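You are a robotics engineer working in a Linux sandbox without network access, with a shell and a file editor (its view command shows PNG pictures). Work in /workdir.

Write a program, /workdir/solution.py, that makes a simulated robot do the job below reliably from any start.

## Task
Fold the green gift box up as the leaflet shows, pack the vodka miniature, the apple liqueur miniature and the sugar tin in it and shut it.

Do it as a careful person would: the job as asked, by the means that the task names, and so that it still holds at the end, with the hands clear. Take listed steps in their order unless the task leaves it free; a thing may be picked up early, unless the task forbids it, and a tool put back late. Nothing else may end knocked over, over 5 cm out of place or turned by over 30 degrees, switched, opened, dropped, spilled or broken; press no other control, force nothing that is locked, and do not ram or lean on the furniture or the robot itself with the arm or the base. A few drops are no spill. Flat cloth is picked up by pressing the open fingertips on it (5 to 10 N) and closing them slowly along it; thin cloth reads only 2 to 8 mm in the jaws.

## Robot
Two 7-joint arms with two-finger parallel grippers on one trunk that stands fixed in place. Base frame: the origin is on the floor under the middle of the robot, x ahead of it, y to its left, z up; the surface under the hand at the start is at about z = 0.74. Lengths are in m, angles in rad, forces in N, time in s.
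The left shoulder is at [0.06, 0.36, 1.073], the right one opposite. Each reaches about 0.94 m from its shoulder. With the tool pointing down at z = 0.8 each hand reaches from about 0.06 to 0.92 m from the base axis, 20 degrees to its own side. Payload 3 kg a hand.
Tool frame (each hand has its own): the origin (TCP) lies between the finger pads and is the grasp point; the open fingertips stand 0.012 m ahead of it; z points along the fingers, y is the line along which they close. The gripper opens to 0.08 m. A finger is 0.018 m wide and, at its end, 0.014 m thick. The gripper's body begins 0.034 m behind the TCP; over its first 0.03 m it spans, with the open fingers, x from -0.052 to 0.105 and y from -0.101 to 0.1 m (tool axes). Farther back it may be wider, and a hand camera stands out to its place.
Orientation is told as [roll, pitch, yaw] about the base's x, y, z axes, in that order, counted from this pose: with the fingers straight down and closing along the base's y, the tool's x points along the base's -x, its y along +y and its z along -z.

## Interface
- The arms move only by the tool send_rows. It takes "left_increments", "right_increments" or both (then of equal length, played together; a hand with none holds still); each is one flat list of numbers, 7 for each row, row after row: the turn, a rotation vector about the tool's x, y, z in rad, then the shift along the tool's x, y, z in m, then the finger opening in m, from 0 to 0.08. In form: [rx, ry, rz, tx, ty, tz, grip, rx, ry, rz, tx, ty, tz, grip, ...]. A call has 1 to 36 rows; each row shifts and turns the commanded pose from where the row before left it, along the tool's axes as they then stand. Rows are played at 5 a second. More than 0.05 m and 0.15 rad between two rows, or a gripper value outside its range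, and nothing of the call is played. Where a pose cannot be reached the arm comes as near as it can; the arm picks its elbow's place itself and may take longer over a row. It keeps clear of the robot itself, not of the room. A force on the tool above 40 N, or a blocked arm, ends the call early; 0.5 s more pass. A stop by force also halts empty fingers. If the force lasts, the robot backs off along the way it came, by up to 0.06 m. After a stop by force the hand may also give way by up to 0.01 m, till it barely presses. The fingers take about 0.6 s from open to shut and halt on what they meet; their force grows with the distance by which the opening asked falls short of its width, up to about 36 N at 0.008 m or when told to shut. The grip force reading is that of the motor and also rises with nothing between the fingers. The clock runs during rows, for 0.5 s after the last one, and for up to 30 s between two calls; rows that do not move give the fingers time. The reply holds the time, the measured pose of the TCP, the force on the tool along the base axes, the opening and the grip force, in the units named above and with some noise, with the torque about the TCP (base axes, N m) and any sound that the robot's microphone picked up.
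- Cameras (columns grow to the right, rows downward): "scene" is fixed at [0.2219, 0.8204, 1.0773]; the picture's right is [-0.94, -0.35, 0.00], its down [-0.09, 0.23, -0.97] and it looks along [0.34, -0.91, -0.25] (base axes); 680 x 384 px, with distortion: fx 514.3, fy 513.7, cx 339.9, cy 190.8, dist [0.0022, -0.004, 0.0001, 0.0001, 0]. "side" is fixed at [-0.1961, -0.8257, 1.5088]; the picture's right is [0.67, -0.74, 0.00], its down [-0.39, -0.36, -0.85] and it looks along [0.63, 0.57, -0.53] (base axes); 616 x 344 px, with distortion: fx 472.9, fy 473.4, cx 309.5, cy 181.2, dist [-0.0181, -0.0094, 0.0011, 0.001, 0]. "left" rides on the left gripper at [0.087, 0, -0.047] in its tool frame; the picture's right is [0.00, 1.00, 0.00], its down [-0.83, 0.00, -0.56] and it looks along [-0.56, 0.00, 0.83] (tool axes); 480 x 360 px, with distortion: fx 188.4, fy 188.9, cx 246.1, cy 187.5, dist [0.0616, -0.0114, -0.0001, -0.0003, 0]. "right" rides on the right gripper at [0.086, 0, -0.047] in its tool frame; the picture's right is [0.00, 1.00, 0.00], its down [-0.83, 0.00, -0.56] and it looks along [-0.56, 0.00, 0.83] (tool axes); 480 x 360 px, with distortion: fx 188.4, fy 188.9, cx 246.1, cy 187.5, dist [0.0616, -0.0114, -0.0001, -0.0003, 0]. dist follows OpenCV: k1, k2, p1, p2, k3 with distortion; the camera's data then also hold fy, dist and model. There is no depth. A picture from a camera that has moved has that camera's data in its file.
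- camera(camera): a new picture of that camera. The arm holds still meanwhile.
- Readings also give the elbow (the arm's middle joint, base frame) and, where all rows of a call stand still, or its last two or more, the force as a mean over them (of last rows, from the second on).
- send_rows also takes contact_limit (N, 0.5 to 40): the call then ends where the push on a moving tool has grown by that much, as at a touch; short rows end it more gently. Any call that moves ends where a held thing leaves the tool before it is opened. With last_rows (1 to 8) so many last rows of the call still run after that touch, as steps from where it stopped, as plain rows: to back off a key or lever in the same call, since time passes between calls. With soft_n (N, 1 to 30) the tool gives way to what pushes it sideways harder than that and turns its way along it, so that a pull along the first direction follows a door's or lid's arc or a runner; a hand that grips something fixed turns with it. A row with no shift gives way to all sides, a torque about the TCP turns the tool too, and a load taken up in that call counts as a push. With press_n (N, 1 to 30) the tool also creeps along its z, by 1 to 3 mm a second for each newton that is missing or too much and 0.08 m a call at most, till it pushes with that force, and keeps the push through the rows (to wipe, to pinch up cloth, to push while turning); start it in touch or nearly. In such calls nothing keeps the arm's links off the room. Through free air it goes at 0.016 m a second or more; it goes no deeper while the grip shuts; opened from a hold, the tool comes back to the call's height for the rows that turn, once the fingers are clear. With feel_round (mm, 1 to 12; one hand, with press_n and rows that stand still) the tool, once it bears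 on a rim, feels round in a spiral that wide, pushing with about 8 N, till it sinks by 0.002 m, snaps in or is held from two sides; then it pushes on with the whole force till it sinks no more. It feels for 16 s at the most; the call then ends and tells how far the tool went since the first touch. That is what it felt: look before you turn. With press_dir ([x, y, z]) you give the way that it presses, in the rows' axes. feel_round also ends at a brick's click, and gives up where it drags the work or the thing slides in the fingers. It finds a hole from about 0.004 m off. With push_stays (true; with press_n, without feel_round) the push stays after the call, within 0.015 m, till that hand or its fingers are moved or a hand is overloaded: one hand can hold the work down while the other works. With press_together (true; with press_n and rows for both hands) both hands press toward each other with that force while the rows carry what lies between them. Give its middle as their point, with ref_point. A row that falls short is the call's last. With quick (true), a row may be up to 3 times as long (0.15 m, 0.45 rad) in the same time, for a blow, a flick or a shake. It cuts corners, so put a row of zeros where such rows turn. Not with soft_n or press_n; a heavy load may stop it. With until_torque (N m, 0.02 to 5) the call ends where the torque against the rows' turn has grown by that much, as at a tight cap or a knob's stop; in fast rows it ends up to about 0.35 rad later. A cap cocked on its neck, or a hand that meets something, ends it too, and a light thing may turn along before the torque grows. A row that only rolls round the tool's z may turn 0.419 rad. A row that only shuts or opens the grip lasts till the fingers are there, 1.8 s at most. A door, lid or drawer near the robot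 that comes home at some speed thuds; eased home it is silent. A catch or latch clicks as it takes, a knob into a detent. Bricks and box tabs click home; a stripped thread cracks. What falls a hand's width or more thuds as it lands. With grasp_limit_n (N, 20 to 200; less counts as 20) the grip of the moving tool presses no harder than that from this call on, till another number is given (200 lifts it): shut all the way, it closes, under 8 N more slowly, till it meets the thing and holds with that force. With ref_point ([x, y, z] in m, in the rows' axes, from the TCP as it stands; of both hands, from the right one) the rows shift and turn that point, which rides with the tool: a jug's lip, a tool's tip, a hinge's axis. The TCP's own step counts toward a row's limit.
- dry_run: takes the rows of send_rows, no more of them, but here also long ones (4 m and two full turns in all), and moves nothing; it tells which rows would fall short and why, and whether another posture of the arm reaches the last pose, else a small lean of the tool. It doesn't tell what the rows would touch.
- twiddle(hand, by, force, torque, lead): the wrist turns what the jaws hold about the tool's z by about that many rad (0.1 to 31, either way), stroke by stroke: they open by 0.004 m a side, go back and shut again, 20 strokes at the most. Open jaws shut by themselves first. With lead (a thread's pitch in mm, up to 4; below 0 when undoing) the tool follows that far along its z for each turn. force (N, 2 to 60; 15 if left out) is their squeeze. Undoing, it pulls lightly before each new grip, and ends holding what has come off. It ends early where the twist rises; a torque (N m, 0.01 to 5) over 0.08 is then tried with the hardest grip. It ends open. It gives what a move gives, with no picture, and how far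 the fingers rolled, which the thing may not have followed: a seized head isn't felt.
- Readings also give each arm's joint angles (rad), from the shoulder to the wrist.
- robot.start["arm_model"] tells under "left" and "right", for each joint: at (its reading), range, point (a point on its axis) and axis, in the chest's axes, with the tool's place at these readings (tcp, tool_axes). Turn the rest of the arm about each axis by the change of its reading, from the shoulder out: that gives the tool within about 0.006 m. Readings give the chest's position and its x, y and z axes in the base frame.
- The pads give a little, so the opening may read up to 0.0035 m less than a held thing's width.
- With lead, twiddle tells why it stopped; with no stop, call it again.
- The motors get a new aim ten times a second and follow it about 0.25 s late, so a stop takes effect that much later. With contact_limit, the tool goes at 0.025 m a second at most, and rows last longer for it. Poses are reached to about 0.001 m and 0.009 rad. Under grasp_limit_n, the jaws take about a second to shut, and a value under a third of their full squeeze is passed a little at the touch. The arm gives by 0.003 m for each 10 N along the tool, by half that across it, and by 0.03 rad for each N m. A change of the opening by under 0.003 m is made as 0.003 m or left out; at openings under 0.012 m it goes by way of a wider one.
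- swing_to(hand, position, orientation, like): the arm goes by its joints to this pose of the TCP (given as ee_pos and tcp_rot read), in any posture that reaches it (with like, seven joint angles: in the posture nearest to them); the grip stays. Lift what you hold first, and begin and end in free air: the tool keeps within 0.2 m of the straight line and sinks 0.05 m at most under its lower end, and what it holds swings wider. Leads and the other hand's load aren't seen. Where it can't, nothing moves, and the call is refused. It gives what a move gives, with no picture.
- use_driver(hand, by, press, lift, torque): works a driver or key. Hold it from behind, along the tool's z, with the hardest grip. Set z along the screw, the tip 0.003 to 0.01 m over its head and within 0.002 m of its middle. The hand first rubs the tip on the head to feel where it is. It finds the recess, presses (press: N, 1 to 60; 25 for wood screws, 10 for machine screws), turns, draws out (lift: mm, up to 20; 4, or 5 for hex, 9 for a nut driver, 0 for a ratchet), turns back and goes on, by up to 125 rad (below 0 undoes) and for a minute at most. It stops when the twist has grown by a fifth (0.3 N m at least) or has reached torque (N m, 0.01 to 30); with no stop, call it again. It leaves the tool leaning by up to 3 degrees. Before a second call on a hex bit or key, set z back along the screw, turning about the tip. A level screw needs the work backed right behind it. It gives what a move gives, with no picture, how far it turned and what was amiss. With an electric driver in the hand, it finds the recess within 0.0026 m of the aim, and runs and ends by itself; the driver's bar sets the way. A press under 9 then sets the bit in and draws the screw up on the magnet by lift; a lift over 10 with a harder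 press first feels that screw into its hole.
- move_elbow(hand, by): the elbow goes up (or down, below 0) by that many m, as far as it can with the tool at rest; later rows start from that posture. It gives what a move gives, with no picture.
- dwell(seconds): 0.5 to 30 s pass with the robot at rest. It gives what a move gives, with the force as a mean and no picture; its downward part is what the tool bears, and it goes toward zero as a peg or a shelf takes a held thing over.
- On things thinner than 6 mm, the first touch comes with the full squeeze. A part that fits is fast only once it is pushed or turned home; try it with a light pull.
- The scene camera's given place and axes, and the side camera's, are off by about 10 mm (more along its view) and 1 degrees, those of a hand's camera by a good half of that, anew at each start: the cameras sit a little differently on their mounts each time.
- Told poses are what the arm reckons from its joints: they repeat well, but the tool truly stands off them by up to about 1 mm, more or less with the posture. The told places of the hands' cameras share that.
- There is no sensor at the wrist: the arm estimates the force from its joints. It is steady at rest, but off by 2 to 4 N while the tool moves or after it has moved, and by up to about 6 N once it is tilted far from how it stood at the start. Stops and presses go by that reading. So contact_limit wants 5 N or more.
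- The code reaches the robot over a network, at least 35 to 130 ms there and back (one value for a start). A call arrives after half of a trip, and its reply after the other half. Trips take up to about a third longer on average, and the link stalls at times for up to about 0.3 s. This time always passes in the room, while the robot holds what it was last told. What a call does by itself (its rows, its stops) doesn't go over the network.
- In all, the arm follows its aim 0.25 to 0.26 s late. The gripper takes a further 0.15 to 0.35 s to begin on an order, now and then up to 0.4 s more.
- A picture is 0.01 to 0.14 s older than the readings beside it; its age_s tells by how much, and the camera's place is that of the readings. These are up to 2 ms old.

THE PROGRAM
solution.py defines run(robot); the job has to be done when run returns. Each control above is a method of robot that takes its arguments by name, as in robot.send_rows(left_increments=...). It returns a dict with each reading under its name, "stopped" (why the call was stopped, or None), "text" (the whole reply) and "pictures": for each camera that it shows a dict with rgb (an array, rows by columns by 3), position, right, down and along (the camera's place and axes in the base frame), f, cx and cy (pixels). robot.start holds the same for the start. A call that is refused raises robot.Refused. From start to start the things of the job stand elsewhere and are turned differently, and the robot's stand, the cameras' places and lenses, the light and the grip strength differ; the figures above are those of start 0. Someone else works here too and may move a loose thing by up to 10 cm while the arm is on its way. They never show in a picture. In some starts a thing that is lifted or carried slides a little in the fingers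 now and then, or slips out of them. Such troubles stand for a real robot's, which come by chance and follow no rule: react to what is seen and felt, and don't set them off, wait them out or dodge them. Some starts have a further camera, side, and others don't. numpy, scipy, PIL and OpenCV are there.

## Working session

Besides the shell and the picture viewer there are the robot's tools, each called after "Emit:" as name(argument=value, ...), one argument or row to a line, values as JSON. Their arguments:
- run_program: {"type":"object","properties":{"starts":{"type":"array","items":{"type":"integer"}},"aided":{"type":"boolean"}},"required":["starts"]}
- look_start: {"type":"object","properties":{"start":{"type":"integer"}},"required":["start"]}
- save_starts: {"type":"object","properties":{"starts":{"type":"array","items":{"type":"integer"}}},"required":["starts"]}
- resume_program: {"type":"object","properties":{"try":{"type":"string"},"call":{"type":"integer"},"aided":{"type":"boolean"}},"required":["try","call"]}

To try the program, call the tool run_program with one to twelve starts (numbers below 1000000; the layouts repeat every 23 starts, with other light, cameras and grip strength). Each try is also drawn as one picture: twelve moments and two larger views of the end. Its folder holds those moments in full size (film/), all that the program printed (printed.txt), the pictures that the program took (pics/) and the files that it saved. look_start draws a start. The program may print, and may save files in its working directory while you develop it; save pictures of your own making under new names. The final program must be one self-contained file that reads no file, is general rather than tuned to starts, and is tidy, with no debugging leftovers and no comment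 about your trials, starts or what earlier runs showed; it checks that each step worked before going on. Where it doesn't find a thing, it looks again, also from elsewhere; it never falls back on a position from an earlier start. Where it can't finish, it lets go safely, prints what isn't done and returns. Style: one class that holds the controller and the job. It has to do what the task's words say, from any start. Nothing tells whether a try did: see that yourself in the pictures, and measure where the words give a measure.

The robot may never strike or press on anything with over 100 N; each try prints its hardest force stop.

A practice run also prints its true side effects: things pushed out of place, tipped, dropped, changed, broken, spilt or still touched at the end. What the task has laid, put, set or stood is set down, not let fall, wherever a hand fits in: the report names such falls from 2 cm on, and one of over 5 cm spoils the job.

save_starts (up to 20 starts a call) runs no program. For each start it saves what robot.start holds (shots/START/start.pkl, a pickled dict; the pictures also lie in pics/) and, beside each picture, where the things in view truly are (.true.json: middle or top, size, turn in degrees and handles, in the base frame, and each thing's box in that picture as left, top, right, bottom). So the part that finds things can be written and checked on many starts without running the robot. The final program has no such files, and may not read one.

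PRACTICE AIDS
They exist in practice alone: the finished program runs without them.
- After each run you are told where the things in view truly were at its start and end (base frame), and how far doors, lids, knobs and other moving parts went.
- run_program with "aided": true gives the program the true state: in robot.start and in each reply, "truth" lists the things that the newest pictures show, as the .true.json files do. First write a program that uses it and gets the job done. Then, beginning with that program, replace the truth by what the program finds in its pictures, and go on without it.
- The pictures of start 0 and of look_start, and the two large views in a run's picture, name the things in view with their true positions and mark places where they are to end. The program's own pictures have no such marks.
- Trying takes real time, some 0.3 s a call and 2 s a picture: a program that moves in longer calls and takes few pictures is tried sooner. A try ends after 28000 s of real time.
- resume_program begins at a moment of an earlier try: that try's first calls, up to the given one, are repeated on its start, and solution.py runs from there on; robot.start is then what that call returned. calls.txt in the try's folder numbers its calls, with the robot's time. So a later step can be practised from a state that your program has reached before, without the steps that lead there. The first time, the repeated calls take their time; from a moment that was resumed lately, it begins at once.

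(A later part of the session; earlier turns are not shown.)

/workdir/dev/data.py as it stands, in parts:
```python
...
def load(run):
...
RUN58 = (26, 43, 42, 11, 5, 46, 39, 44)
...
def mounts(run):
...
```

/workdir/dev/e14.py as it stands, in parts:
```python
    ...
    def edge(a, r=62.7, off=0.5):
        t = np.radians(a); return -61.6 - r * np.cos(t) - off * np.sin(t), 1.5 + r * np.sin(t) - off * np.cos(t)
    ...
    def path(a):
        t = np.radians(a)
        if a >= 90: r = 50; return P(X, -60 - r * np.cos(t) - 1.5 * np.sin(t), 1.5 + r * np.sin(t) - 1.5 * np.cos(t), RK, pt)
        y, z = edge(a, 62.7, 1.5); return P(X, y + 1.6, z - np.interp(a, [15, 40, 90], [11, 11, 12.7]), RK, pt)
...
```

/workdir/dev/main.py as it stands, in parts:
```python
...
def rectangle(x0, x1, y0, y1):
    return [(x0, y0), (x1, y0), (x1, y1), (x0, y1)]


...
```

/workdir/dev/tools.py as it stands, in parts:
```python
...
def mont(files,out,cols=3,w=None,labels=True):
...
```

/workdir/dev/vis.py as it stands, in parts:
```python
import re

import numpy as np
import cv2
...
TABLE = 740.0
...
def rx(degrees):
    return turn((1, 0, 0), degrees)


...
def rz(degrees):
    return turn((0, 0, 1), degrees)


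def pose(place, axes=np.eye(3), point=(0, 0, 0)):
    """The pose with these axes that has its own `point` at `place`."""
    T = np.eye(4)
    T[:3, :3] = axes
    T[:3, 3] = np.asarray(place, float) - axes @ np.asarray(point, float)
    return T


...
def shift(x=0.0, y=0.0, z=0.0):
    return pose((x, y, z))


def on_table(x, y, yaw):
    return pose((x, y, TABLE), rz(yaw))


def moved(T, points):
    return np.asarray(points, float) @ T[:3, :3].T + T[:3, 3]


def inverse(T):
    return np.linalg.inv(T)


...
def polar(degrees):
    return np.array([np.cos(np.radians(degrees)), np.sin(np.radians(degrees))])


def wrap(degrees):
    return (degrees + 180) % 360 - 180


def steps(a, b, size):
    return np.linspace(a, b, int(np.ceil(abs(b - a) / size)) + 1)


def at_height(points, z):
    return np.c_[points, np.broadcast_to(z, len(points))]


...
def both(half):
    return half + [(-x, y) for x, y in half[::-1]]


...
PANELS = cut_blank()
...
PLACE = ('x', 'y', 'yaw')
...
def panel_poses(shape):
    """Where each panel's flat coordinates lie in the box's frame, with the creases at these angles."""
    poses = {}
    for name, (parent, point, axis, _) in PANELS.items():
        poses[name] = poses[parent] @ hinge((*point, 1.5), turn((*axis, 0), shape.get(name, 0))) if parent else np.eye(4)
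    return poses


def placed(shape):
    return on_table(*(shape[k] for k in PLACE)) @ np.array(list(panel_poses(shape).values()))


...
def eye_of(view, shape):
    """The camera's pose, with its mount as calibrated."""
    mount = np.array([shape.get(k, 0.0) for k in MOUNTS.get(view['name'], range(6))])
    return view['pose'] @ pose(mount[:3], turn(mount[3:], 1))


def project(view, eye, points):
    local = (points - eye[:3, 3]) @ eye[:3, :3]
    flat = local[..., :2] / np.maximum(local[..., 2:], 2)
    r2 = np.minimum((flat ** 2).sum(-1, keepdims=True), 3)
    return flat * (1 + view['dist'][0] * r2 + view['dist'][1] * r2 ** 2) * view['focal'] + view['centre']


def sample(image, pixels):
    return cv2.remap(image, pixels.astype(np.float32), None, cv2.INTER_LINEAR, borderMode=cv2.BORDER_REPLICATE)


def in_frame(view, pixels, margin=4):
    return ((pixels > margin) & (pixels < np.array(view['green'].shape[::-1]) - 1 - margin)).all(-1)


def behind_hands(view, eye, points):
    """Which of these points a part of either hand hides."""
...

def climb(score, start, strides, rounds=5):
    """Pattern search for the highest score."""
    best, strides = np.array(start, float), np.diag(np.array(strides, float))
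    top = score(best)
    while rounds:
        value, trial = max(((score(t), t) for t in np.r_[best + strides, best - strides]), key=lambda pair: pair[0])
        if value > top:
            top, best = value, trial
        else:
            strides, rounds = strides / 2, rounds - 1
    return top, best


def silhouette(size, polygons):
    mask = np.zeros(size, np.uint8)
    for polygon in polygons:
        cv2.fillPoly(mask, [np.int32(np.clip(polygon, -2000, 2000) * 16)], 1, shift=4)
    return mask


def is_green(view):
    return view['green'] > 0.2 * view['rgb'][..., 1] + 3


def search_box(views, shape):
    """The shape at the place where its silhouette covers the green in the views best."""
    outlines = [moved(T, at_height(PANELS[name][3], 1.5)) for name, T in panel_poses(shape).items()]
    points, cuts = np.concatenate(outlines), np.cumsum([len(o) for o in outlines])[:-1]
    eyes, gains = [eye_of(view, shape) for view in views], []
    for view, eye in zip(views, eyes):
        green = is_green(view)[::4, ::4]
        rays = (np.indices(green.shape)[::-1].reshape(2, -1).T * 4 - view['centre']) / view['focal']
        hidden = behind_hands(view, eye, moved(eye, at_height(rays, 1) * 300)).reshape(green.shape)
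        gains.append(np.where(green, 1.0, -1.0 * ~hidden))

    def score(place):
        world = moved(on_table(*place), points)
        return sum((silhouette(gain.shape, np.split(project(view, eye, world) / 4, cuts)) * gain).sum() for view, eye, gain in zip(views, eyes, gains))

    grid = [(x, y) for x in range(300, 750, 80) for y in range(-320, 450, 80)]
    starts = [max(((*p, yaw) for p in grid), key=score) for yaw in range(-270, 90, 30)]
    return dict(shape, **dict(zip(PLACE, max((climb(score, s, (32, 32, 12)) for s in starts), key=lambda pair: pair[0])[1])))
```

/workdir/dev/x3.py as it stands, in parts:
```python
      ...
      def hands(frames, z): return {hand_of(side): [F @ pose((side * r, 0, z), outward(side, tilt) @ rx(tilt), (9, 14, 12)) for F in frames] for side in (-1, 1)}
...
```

View /workdir/v/m.png

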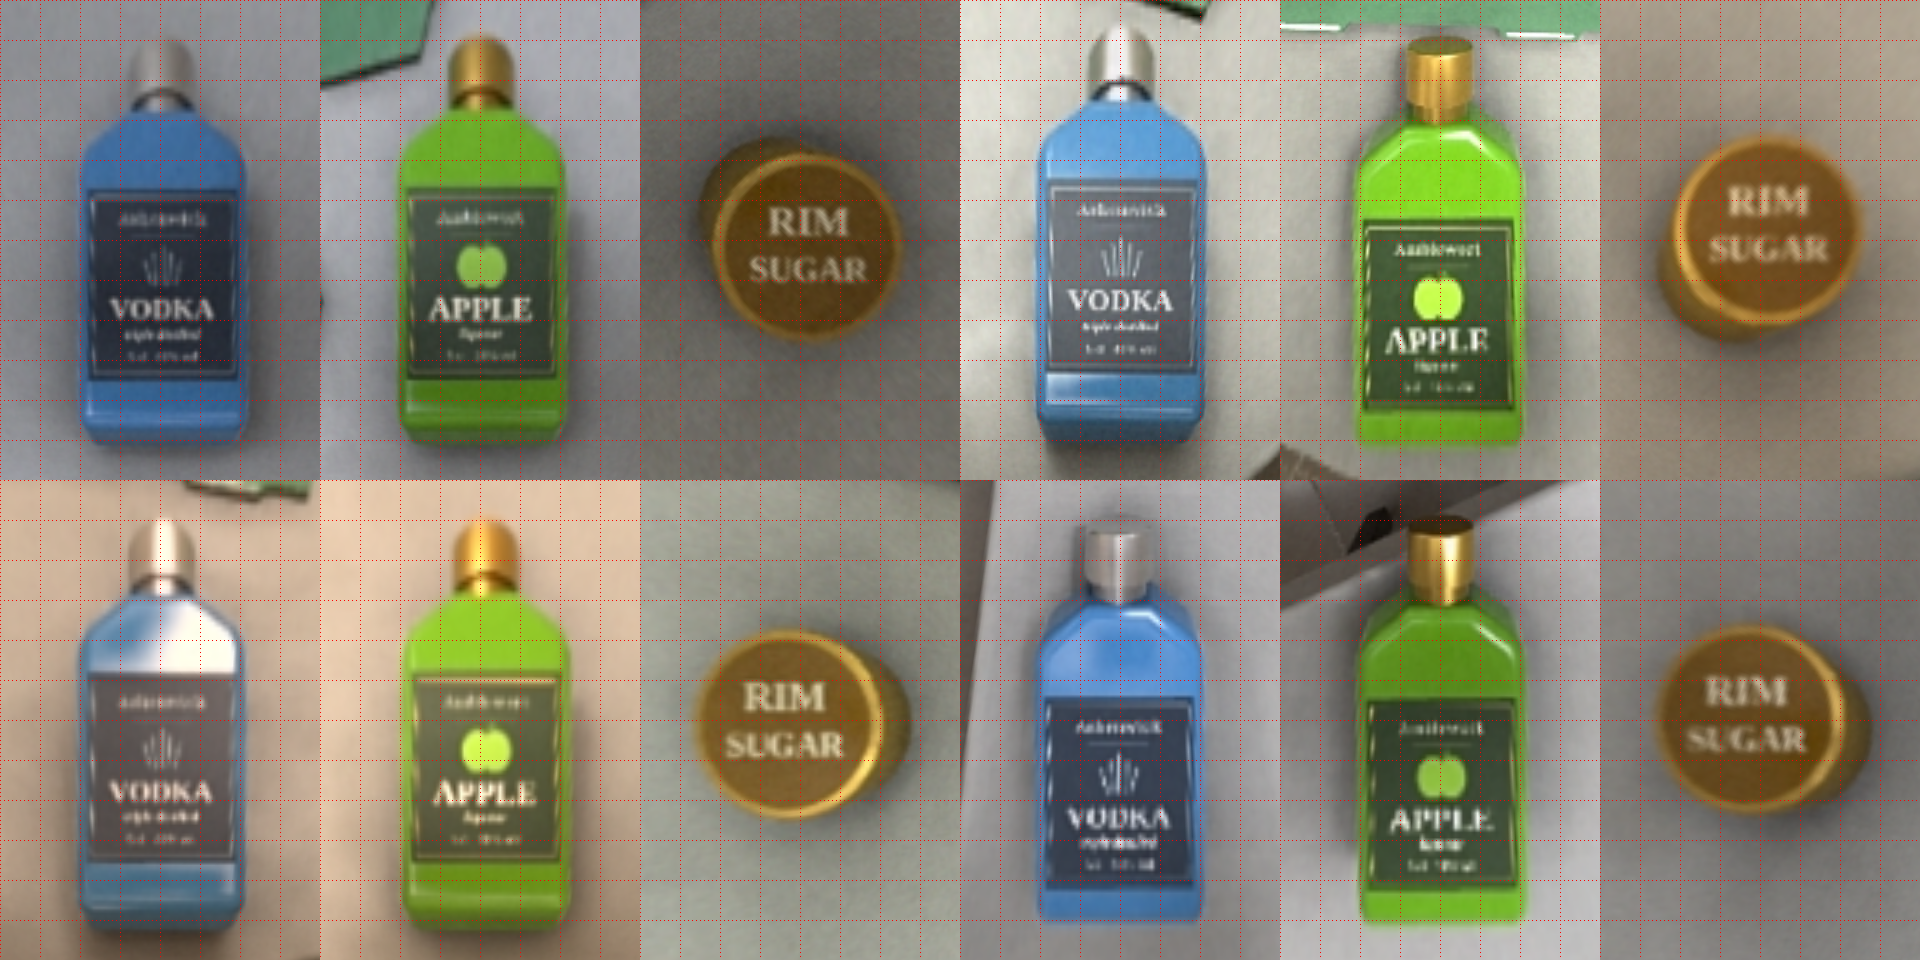

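```bash
cd /workdir && python3 - <<'E'
s=open('dev/vis.py').read()
i=s.index("def search_box(views, shape):")
s=s[:i]+'''def ground(view, eye, z=0.0):
    """For each block of 4 by 4 pixels, where its ray meets this height above the table, and whether it gets there past the hands."""
    rows, columns = (n // 4 for n in view['green'].shape)
    flat = bent = (np.indices((rows, columns))[::-1].reshape(2, -1).T * 4 + 1.5 - view['centre']) / view['focal']
    for _ in range(3):
        r2 = (flat ** 2).sum(-1, keepdims=True)
        flat = bent / (1 + view['dist'][0] * r2 + view['dist'][1] * r2 ** 2)
    rays = at_height(flat, 1) @ eye[:3, :3].T
    points = eye[:3, 3] + rays * (TABLE + z - eye[2, 3]) / np.minimum(rays[:, 2:], -0.05)
    return points.reshape(rows, columns, 3), ~behind_hands(view, eye, points).reshape(rows, columns)


def blocks(mask):
    return cv2.resize(np.float32(mask), None, fx=0.25, fy=0.25, interpolation=cv2.INTER_AREA)


def outlines_of(shape):
    return [moved(T, at_height(PANELS[name][3], 1.5)) for name, T in panel_poses(shape).items()]


def search_box(views, shape):
    """The shape at the place where its silhouette covers the green in the views best."""
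    outlines = outlines_of(shape)
    points, cuts = np.concatenate(outlines), np.cumsum([len(o) for o in outlines])[:-1]
    eyes = [eye_of(view, shape) for view in views]
    gains = [np.where(blocks(is_green(view)) > 0.5, 1.0, -1.0 * ground(view, eye)[1]) for view, eye in zip(views, eyes)]

    def score(place):
        world = moved(on_table(*place), points)
        return sum((silhouette(gain.shape, np.split((project(view, eye, world) - 1.5) / 4, cuts)) * gain).sum()
                   for view, eye, gain in zip(views, eyes, gains))

    grid = [(x, y) for x in range(300, 750, 80) for y in range(-320, 450, 80)]
    starts = [max(((*p, yaw) for p in grid), key=score) for yaw in range(-270, 90, 30)]
    return dict(shape, **dict(zip(PLACE, climb(score, starts, (32, 32, 12))[1])))


# ---------------------------------------------------------------------- seeing the table and the gifts

def find_table(views, shape):
    """The table's frame: the origin at its near right corner, x away from the robot, y along its front edge."""
    eyes = [eye_of(view, shape) for view in views]
    lights = [np.where(ground(view, eye)[1].repeat(4, 0).repeat(4, 1) & ~is_green(view), np.log(view['rgb'].mean(-1) + 10), np.float32('nan'))
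              for view, eye in zip(views, eyes)]

    def best_edge(frame, offsets, span):
        points = moved(frame, np.stack(np.broadcast_arrays(offsets[:, None], span, 0), -1))
        rises = 0
        for view, eye, light in zip(views, eyes, lights):
            pixels = project(view, eye, points)
            values = np.where(in_frame(view, pixels), sample(light, pixels), np.nan)
            rises = rises + np.nansum(np.clip(values[3:] - values[:-3], -0.6, 0.6), axis=1)
        return rises.max(), frame @ shift(x=(offsets[3:] + offsets[:-3])[rises.argmax()] / 2)

    fronts = [best_edge(on_table(0, 0, yaw), np.arange(130, 560, 4), np.arange(-600, 700, 10)) for yaw in steps(-30, 30, 0.5)]
    front = max(fronts, key=lambda pair: pair[0])[1]
    return best_edge(front @ pose((0, 0, 0), rz(90)), np.arange(-800, 100, 4), np.arange(-300, 0, 5))[1] @ pose((0, 0, 0), rz(-90))


def table_colour(view, shape, table):
    points, clear = ground(view, eye_of(view, shape))
    x, y, _ = np.moveaxis(moved(inverse(table), points), -1, 0)
    return np.median(view['rgb'][2::4, 2::4][clear & (x > 20) & (x < 450) & (y > 20) & (blocks(is_green(view)) == 0)], axis=0)


def tinted(view, white, hues, saturation):
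    hue, strength, value = cv2.split(cv2.cvtColor(cv2.GaussianBlur(view['rgb'], (0, 0), 0.7) / np.float32(white), cv2.COLOR_RGB2HSV))
    return (hue > hues[0]) & (hue < hues[1]) & (strength > saturation) & (value * strength * white.mean() > 14)


def find_leaflet(views, shape, table, whites):
    """The foot of the standing leaflet in the table's frame, from the green drawings on it: its x and the y of both ends."""
    drawn = []
    for view in views:
        eye = eye_of(view, shape)
        card = silhouette(view['green'].shape, [project(view, eye, moved(placed(shape)[0], o)) for o in outlines_of(shape)])
        green = tinted(view, whites[view['name']], (105, 165), 0.3) & (cv2.dilate(card, np.ones((7, 7))) == 0)
        drawn.append(moved(inverse(table), ground(view, eye)[0][blocks(green) > 0.7]))
    x, y, _ = np.concatenate(drawn).T
    x, y = x[(x > 300) & (y > 0)], y[(x > 300) & (y > 0)]
    dense = [edge for edge in np.sort(x) if ((x >= edge) & (x < edge + 20)).sum() >= 12 and np.ptp(y[(x >= edge) & (x < edge + 50)]) > 120]
    if not dense:
        return None
    row = y[(x >= dense[0]) & (x < dense[0] + 60)]
    return dense[0] - 18, min(row.min() - 25, row.max() - 395), max(row.max() + 25, row.min() + 395)


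def prism(outline, low, high):
    return np.r_[at_height(outline, low), at_height(outline, high)]


Gift = namedtuple('Gift', 'hues saturation body label yaws width grip_height slot')
BOTTLE = prism(both([(21, -48), (21, 17), (16, 24), (7, 31)]), 1.5, 18.5), [at_height(both([(18, -37), (18, 8.5)]), 20)], range(0, 360, 45), 41.6, 18
TIN = prism(23.5 * polar(np.arange(0, 360, 20)).T, 0, 19), [], [0], 45.2, 23
GIFTS = {'vodka miniature': Gift((190, 235), 0.3, *BOTTLE, -1), 'apple liqueur miniature': Gift((70, 112), 0.5, *BOTTLE, 1),
         'sugar tin': Gift((25, 55), 0.42, *TIN, 0)}


def gift_score(gift, views, shape, whites):
    """A function that rates a pose of the gift by its colour in the views, from -0.5 to about 1."""
    eyes = [eye_of(view, shape) for view in views]
    gains = [np.where(tinted(view, whites[view['name']], gift.hues, gift.saturation), 1, -0.5 * ground(view, eye)[1].repeat(4, 0).repeat(4, 1))
             for view, eye in zip(views, eyes)]

    def covered(T):
        values = []
        for view, eye, gain in zip(views, eyes, gains):
            body = silhouette(gain.shape, [cv2.convexHull(np.float32(project(view, eye, moved(T, gift.body))))[:, 0]])
            values.append(gain[body > silhouette(gain.shape, [project(view, eye, moved(T, label)) for label in gift.label])])
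        return np.concatenate(values)

    return covered


def find_gift(gift, views, shape, table, whites, z=0.0):
    """The pose of a gift that lies at this height above the table, or None."""
    spots = []
    for view in views:
        points = ground(view, eye_of(view, shape), z + 12)[0][blocks(tinted(view, whites[view['name']], gift.hues, gift.saturation)) > 0.4]
        x, y, _ = moved(inverse(table), points).T
        spots += list(points[(x > -20) & (x < 700) & (y > -20) & (y < 1300), :2])
    if len(spots) < 4:
        return None
    spots = np.array(spots[::len(spots) // 500 + 1])
    near = np.linalg.norm(spots[:, None] - spots, axis=2) < np.ptp(gift.body[:, 1])
    middle = spots[near[near.sum(1).argmax()]].mean(0)
    covered = gift_score(gift, views, shape, whites)

    def lying(place):
        return shift(z=z) @ on_table(*place) @ shift(y=-(gift.body[:, 1].max() + gift.body[:, 1].min()) / 2)

    best = lying(climb(lambda place: covered(lying(place)).sum(), [(*middle, yaw) for yaw in gift.yaws], (8, 8, 16))[1])
    values = covered(best)
    return best, (values > 0).mean(), (values > 0).sum() / ((values != 0).sum() + 1), len(values)
'''
old=s[s.index("def climb("):s.index("def silhouette(")]
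s=s.replace(old,'''def climb(score, starts, strides, rounds=5):
    """Pattern search from each start. Returns the highest score and where it is."""
    peaks = []
    for best in np.array(starts, float):
        top, halved = score(best), 0
        while halved < rounds:
            moves = np.diag(strides) / 2 ** halved
            value, trial = max(((score(t), t) for t in np.r_[best + moves, best - moves]), key=lambda pair: pair[0])
            top, best, halved = (value, trial, halved) if value > top else (top, best, halved + 1)
        peaks.append((top, best))
    return max(peaks, key=lambda pair: pair[0])


''').replace("import re\n","import re\nfrom collections import namedtuple\n")
open('dev/vis.py','w').write(s)
E
cat > /tmp/a.py <<'E'
import sys,time; sys.path.insert(0,'/workdir/dev')
from data import *; from tools import mont
np.set_printoptions(precision=1,suppress=True)
yaw=lambda T: np.degrees(np.arctan2(T[1,0],T[0,0]))
ims=[]
for n in RUN58:
    s=mounts(f'058_start{n}'); O=load(f'058_start{n}')
    oo=[o for o in O if o['tag']=='over']; V=[view(o) for o in oo]
    t0=time.time(); tb=find_table(V[:2],s); wh={v['name']:table_colour(v,s,tb) for v in V[:2]}; lf=find_leaflet(V,s,tb,wh)
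    print(n,'table',tb[:2,3],yaw(tb).round(1),wh['left'],wh['right'],np.array(lf),round(time.time()-t0,1))
    for name,g in GIFTS.items():
        line=''
        for o,vv in [(oo[1],V[:2]),(oo[3],V[2:])]+[(o,[view(o)]) for o in O if o['tag']=='above '+name]:
            t0=time.time(); r=find_gift(g,vv,s,tb,wh); t=o['truth'][name]
            line+=' | '+('None' if r is None else f"{r[0][:2,3]-np.array(t['centre'][:2])*1e3} {wrap(yaw(r[0])-t['yaw'])*abs(g.slot):.0f} {r[1]:.2f} {r[2]:.2f} {r[3]} {time.time()-t0:.1f}s")
        print('  ',name[0],line)
    xs=np.arange(1100,100,-4); ys=np.arange(700,-700,-4)
    X,Y=np.meshgrid(xs,ys,indexing='ij'); P=np.stack([X,Y,X*0+740],-1).astype(float); acc=0;w=1e-6
    for v in V:
        e=eye_of(v,s); px=project(v,e,P); m=(in_frame(v,px)&~behind_hands(v,e,P.reshape(-1,3)).reshape(X.shape))[...,None]; acc=acc+sample(v['rgb'],px)*m; w=w+m
    im=(acc/w)[...,::-1].astype('u1').copy()
    def q(p): p=moved(tb,(*p,0)); return int((700-p[1])/4),int((1100-p[0])/4)
    for a,b in (((0,0),(0,1200)),((0,0),(600,0)),((lf[0],lf[1]),(lf[0],lf[2]))): cv2.line(im,q(a),q(b),(0,0,255),1)
    ims.append(im)
mont(ims,'/workdir/v/m.png',4,480)
E
python3 /tmp/a.py
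```

```text
26 table [ 175.4 -441.8] -11.5 [157. 168. 168.] [192. 198. 197.] [510.8  91.4 545.2] 0.5
   v  | [ 0.1 -1.9] 1 0.82 0.82 624 0.3s | [-4.7 -2. ] 1 0.92 0.92 527 0.4s
   a  | [-3.5 -2.1] -5 0.58 0.58 292 0.2s | [-2.  -2.9] -2 0.56 0.56 480 0.2s
   s  | [ 2.1 -0.2] 0 0.62 0.62 716 0.1s | [ 0.1 -2.3] 0 0.73 0.73 1251 0.1s
43 table [ 233.1 -427.1] -6.5 [152. 152. 146.] [162. 164. 168.] [498.4 -53.8 464.2] 0.5
   v  | [-2.5 -4.3] -1 0.83 0.83 790 0.3s | [-0.7 -2.9] -0 0.75 0.75 381 0.2s | [ 1.4 -1.2] -0 0.84 0.84 2833 0.2s
   a  | [-0.4 -3. ] -2 0.66 0.66 1314 0.3s | [-3.   0.4] -4 0.68 0.68 605 0.3s | [ 1.  -0.7] 0 0.72 0.72 2818 0.2s
   s  | [ 1.5 -1.4] -0 0.34 0.72 597 0.1s | [ 0.1 -0.6] -0 0.76 0.76 889 0.1s | [ 1.4 -0.1] -0 0.83 0.83 3277 0.1s
42 table [ 390.7 -264.6] 14.5 [197. 185. 166.] [214. 213. 201.] [530.3 116.7 581.7] 0.5
   v  | [ 2.  -3.4] 1 0.77 0.77 832 0.3s | [-12.9 -25.5] 176 0.60 0.60 1027 0.3s | [1.1 2.4] 1 0.86 0.86 3117 0.2s
   a  | [ 2.3 -0.8] 3 0.58 0.58 589 0.3s | [-0.7 -2.3] -5 0.58 0.58 1019 0.3s | [-0.3 -1.5] 0 0.72 0.72 2874 0.2s
   s  | [1.7 3. ] 0 0.61 0.61 324 0.1s | [  42.3 -486.2] 0 0.08 0.08 1074 0.1s | [2.8 0.3] 0 0.80 0.80 2803 0.1s
11 table [ 244.6 -199.4] 3.5 [160. 163. 151.] [196. 172. 147.] [480.5  86.  510.7] 0.5
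   v  | [-1.6 -2.1] -1 0.70 0.70 1118 0.3s | [-3.   0.2] -3 0.89 0.88 699 0.3s | [-0.4  0.7] 0 0.72 0.72 2385 0.2s
   a  | [ 5.5 -5.7] -1 0.48 0.48 885 0.3s | [-1.1 -2.4] 4 0.58 0.58 1501 0.3s | [-0.6 -1.1] 0 0.75 0.75 2452 0.2s
   s  | [ 5.4 -1.1] -0 0.55 0.55 376 0.1s | [ -38.1 -550. ] -0 0.11 0.11 1565 0.1s | [2.4 1.2] -0 0.79 0.79 2872 0.1s
5 table [ 358.  -237.3] 7.5 [210. 193. 182.] [224. 226. 224.] [ 492.3 -148.7  452. ] 0.5
   v  | [5.5 0.6] 0 0.77 0.77 693 0.3s | [ 4.3 -0.7] 1 0.76 0.76 981 0.3s | [ 0.3 -3.3] 0 0.82 0.82 2656 0.2s
   a  | [7.5 5.5] 15 0.43 0.72 594 0.2s | [ 0.1 -1.5] 2 0.58 0.58 1000 0.3s | [ 3.6 -4.1] 0 0.80 0.80 1816 0.2s
   s  | [1.7 5.6] -0 0.52 0.52 321 0.1s | None | [ 0.9 -0.2] -0 0.81 0.81 2794 0.1s
46 table [ 374.8 -387.5] 1.0 [165. 164. 161.] [200. 198. 197.] [ 487.  -132.5  419.6] 0.5
   v  | [ 1.8 -3.2] 2 0.75 0.74 700 0.3s | [-1.7 -1.1] -3 0.82 0.81 584 0.3s | [-0.2 -2.3] -2 0.82 0.82 2180 0.2s
   a  | [-1.1 -3.1] -3 0.59 0.59 927 0.3s | [ 1. -0.] 4 0.60 0.60 646 0.3s | [ 0.7 -1.3] 2 0.69 0.69 2172 0.2s
   s  | [-3.2  1.7] 0 0.72 0.72 637 0.1s | [15.1 -0.4] 0 0.48 0.48 354 0.1s | [1.8 0.5] 0 0.81 0.81 2734 0.1s
39 table [ 326.2 -251.2] 0.5 [174. 174. 169.] [195. 201. 195.] [507.3 232.2 720.1] 0.5
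   v  | [ 6.1 -1.2] 0 0.51 0.87 622 0.3s | [ 5.4 -1.1] 1 0.77 0.77 949 0.3s | [0.5 2.2] 0 0.84 0.84 2826 0.2s
   a  | [ 2.2 -7.5] -2 0.67 0.67 873 0.3s | [ 0.8 -0.8] -4 0.51 0.51 477 0.2s | [ 1.4 -2.2] -1 0.74 0.74 2799 0.2s
   s  | [3.5 0.1] -0 0.57 0.57 316 0.1s | None | [ 2.6 -0.2] -0 0.79 0.79 3048 0.1s
44 table [ 221.4 -363.7] -15.0 [201. 208. 212.] [204. 209. 210.] [580.5  46.3 509. ] 0.6
   v  | [-0.5 -2.2] 2 0.77 0.77 492 0.3s | [-3.   1.5] 3 0.99 0.99 530 0.3s
   a  | [ 3.9 -4.6] -5 0.51 0.51 441 0.3s | None
   s  | [-1.4  0.7] -0 0.67 0.67 633 0.1s | [-0.1  6.4] -0 0.64 0.64 695 0.1s
```

View /workdir/v/m.png

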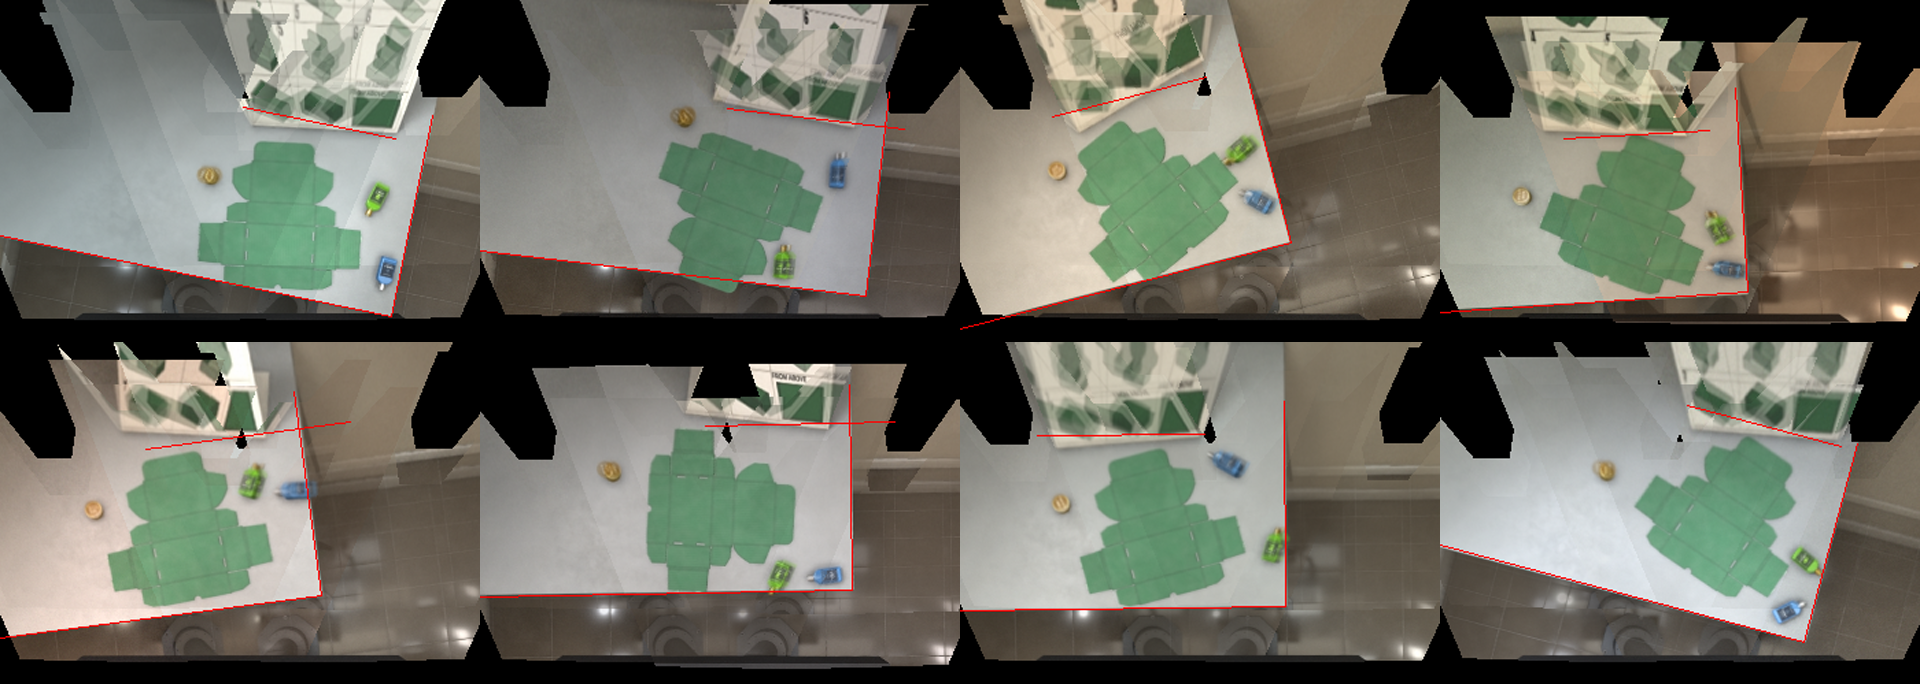

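```bash
cd /workdir && python3 - <<'E'
s=open('dev/vis.py').read()
old=s[s.index("def search_box("):s.index("# ---------------------------------------------------------------------- seeing the table")]
s=s.replace(old,'''def search(views, shape, outlines, masks, xs, yaws):
    """The place and turn on the table at which these outlines cover the views' masks best."""
    points, cuts = np.concatenate(outlines), np.cumsum([len(o) for o in outlines])[:-1]
    eyes = [eye_of(view, shape) for view in views]
    gains = [np.where(blocks(mask) > 0, 2 * blocks(mask) - 1, -1.0 * ground(view, eye)[1]) for view, eye, mask in zip(views, eyes, masks)]

    def score(place):
        world = moved(on_table(*place), points)
        return sum((silhouette(gain.shape, np.split((project(view, eye, world) - 1.5) / 4, cuts)) * gain).sum()
                   for view, eye, gain in zip(views, eyes, gains))

    starts = [max(((x, y, yaw) for x in xs for y in range(-360, 450, 60)), key=score) for yaw in yaws]
    return climb(score, starts, (32, 32, 12))[1]


def search_box(views, shape):
    place = search(views, shape, outlines_of(shape), [is_green(view) for view in views], range(300, 750, 80), range(-270, 90, 30))
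    return dict(shape, **dict(zip(PLACE, place)))


''')
old=s[s.index("def find_leaflet("):s.index("def prism(")]
s=s.replace(old,'''SHEET = pose((0, 0, 0), rz(-90) @ rx(70))


def find_leaflet(views, shape, whites):
    """The leaflet's frame, from its nine green drawings: the origin in the middle of its front foot, x toward its back."""
    drawings = [moved(SHEET @ shift(u, v), at_height(both([(45, -27), (45, 27)]), 0)) for u in (-135, 0, 135) for v in (45, 135, 225)]
    masks = []
    for view in views:
        card = silhouette(view['green'].shape, [project(view, eye_of(view, shape), moved(placed(shape)[0], o)) for o in outlines_of(shape)])
        masks.append(tinted(view, whites[view['name']], (100, 170), 0.13) & (cv2.dilate(card, np.ones((7, 7))) == 0))
    return on_table(*search(views, shape, drawings, masks, range(640, 1000, 25), range(-32, 33, 8)))


''')
open('dev/vis.py','w').write(s)
E
cat > /tmp/b.py <<'E'
import sys,time; sys.path.insert(0,'/workdir/dev')
from data import *; from tools import mont
np.set_printoptions(precision=1,suppress=True)
yaw=lambda T: np.degrees(np.arctan2(T[1,0],T[0,0]))
ims=[]
for n in RUN58:
    s=mounts(f'058_start{n}'); O=load(f'058_start{n}')
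    oo=[o for o in O if o['tag']=='over']; V=[view(o) for o in oo]
    tb=find_table(V[:2],s); wh={v['name']:table_colour(v,s,tb) for v in V[:2]}; t0=time.time(); lf=find_leaflet(V,s,wh)
    print(n,lf[:2,3],yaw(lf).round(1),round(time.time()-t0,1), [(T[:2,3],yaw(T).round(1)) for T in (find_leaflet(V[:2],s,wh),find_leaflet(V[2:],s,wh))])
    X,Y=np.meshgrid(np.arange(-240,240,1),np.arange(300,-30,-1)); P=moved(lf@SHEET,np.stack([X,Y,X*0],-1)); acc=0;w=1e-6
    for v in V:
        e=eye_of(v,s); px=project(v,e,P); m=(in_frame(v,px)&~behind_hands(v,e,P.reshape(-1,3)).reshape(X.shape))[...,None]; acc=acc+sample(v['rgb'],px)*m; w=w+m
    im=(acc/w)[...,::-1].astype('u1').copy(); cv2.rectangle(im,(30,300),(450,18),(0,0,255)); ims.append(im)
mont(ims,'/workdir/v/m.png',4,400)
E
python3 /tmp/b.py
```

```text
26 [1190. -124.] 42.0 1.3 [(array([1150.,  360.]), np.float64(-32.0)), (array([1010.,   48.]), np.float64(-47.0))]
43 [1262. -260.] 44.0 1.1 [(array([ 754., -324.]), np.float64(-15.5)), (array([1118., -126.]), np.float64(60.0))]
42 [828. 178.] 29.8 1.2 [(array([832., 174.]), np.float64(31.3)), (array([828., 180.]), np.float64(29.0))]
11 [1046.  196.] 4.2 1.2 [(array([1030.,  360.]), np.float64(-4.0)), (array([1038.,  436.]), np.float64(0.0))]
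5 [848. 138.] -6.5 1.1 [(array([856., 144.]), np.float64(-9.5)), (array([840., 138.]), np.float64(-5.8))]
46 [ 888. -104.] -10.8 1.1 [(array([ 898., -106.]), np.float64(-14.0)), (array([ 888., -106.]), np.float64(-10.2))]
39 [1342.  -88.] 48.0 1.2 [(array([1214.,  208.]), np.float64(-24.0)), (array([1080.,    4.]), np.float64(-96.0))]
44 [1118.  312.] -24.0 1.1 [(array([1054.,  420.]), np.float64(-32.0)), (array([960.,  60.]), np.float64(-74.0))]
```

View /workdir/v/m.png

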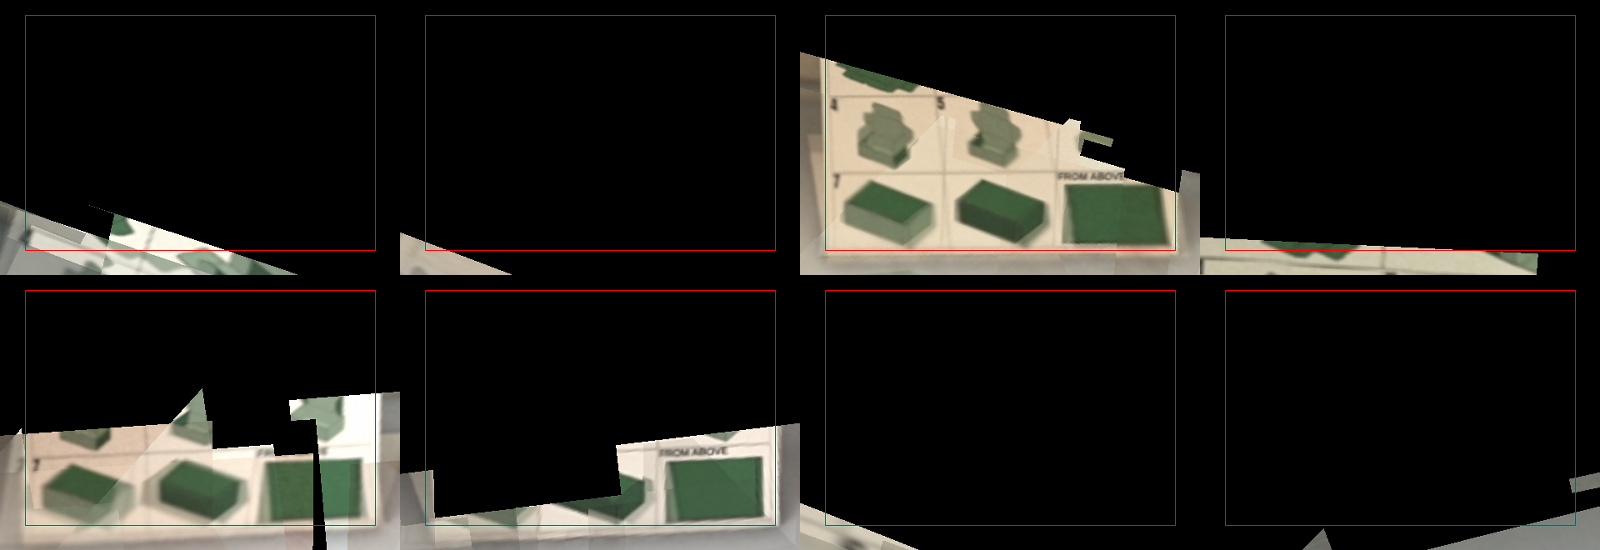

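```bash
cd /workdir && python3 - <<'E'
s=open('dev/vis.py').read()
s=s.replace("def search(views, shape, outlines, masks, xs, yaws):","def search(views, shape, outlines, masks, xs, yaws, penalty=1.0):")
s=s.replace("np.where(blocks(mask) > 0, 2 * blocks(mask) - 1, -1.0 * ground(view, eye)[1])","blocks(mask) - penalty * blocks(~mask) * ground(view, eye)[1]")
s=s.replace("""    drawings = [moved(SHEET @ shift(u, v), at_height(both([(45, -27), (45, 27)]), 0)) for u in (-135, 0, 135) for v in (45, 135, 225)]
""","""    rows = ((46, 52), (136, 28), (226, 42))
    drawings = [moved(SHEET @ shift(u, v), at_height(both([(half, -30), (half, 30)]), 0)) for u in (-137, 0, 137) for v, half in rows]
""").replace("range(-32, 33, 8)))","range(-32, 33, 8), 0.3))")
open('dev/vis.py','w').write(s)
E
python3 /tmp/b.py
```

```text
26 [ 735. -244.] -3.0 1.1 [(array([ 737., -240.]), np.float64(-4.0)), (array([ 732., -248.]), np.float64(-2.8))]
43 [ 781. -184.] -12.8 1.2 [(array([ 781., -184.]), np.float64(-12.8)), (array([ 782., -184.]), np.float64(-12.8))]
42 [824. 182.] 29.5 1.1 [(array([831., 178.]), np.float64(27.7)), (array([826., 182.]), np.float64(29.2))]
11 [724. 188.] -3.7 1.1 [(array([727., 192.]), np.float64(-5.0)), (array([724., 188.]), np.float64(-3.7))]
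5 [844. 138.] -6.7 1.1 [(array([848., 136.]), np.float64(-5.5)), (array([841., 142.]), np.float64(-7.5))]
46 [ 887. -106.] -9.0 1.1 [(array([ 882., -100.]), np.float64(-12.0)), (array([ 887., -106.]), np.float64(-8.8))]
39 [816. 208.] 2.5 1.2 [(array([817., 216.]), np.float64(4.0)), (array([818., 208.]), np.float64(1.5))]
44 [ 844. -246.] -6.5 1.1 [(array([ 847., -244.]), np.float64(-7.0)), (array([ 836., -240.]), np.float64(-5.0))]
```

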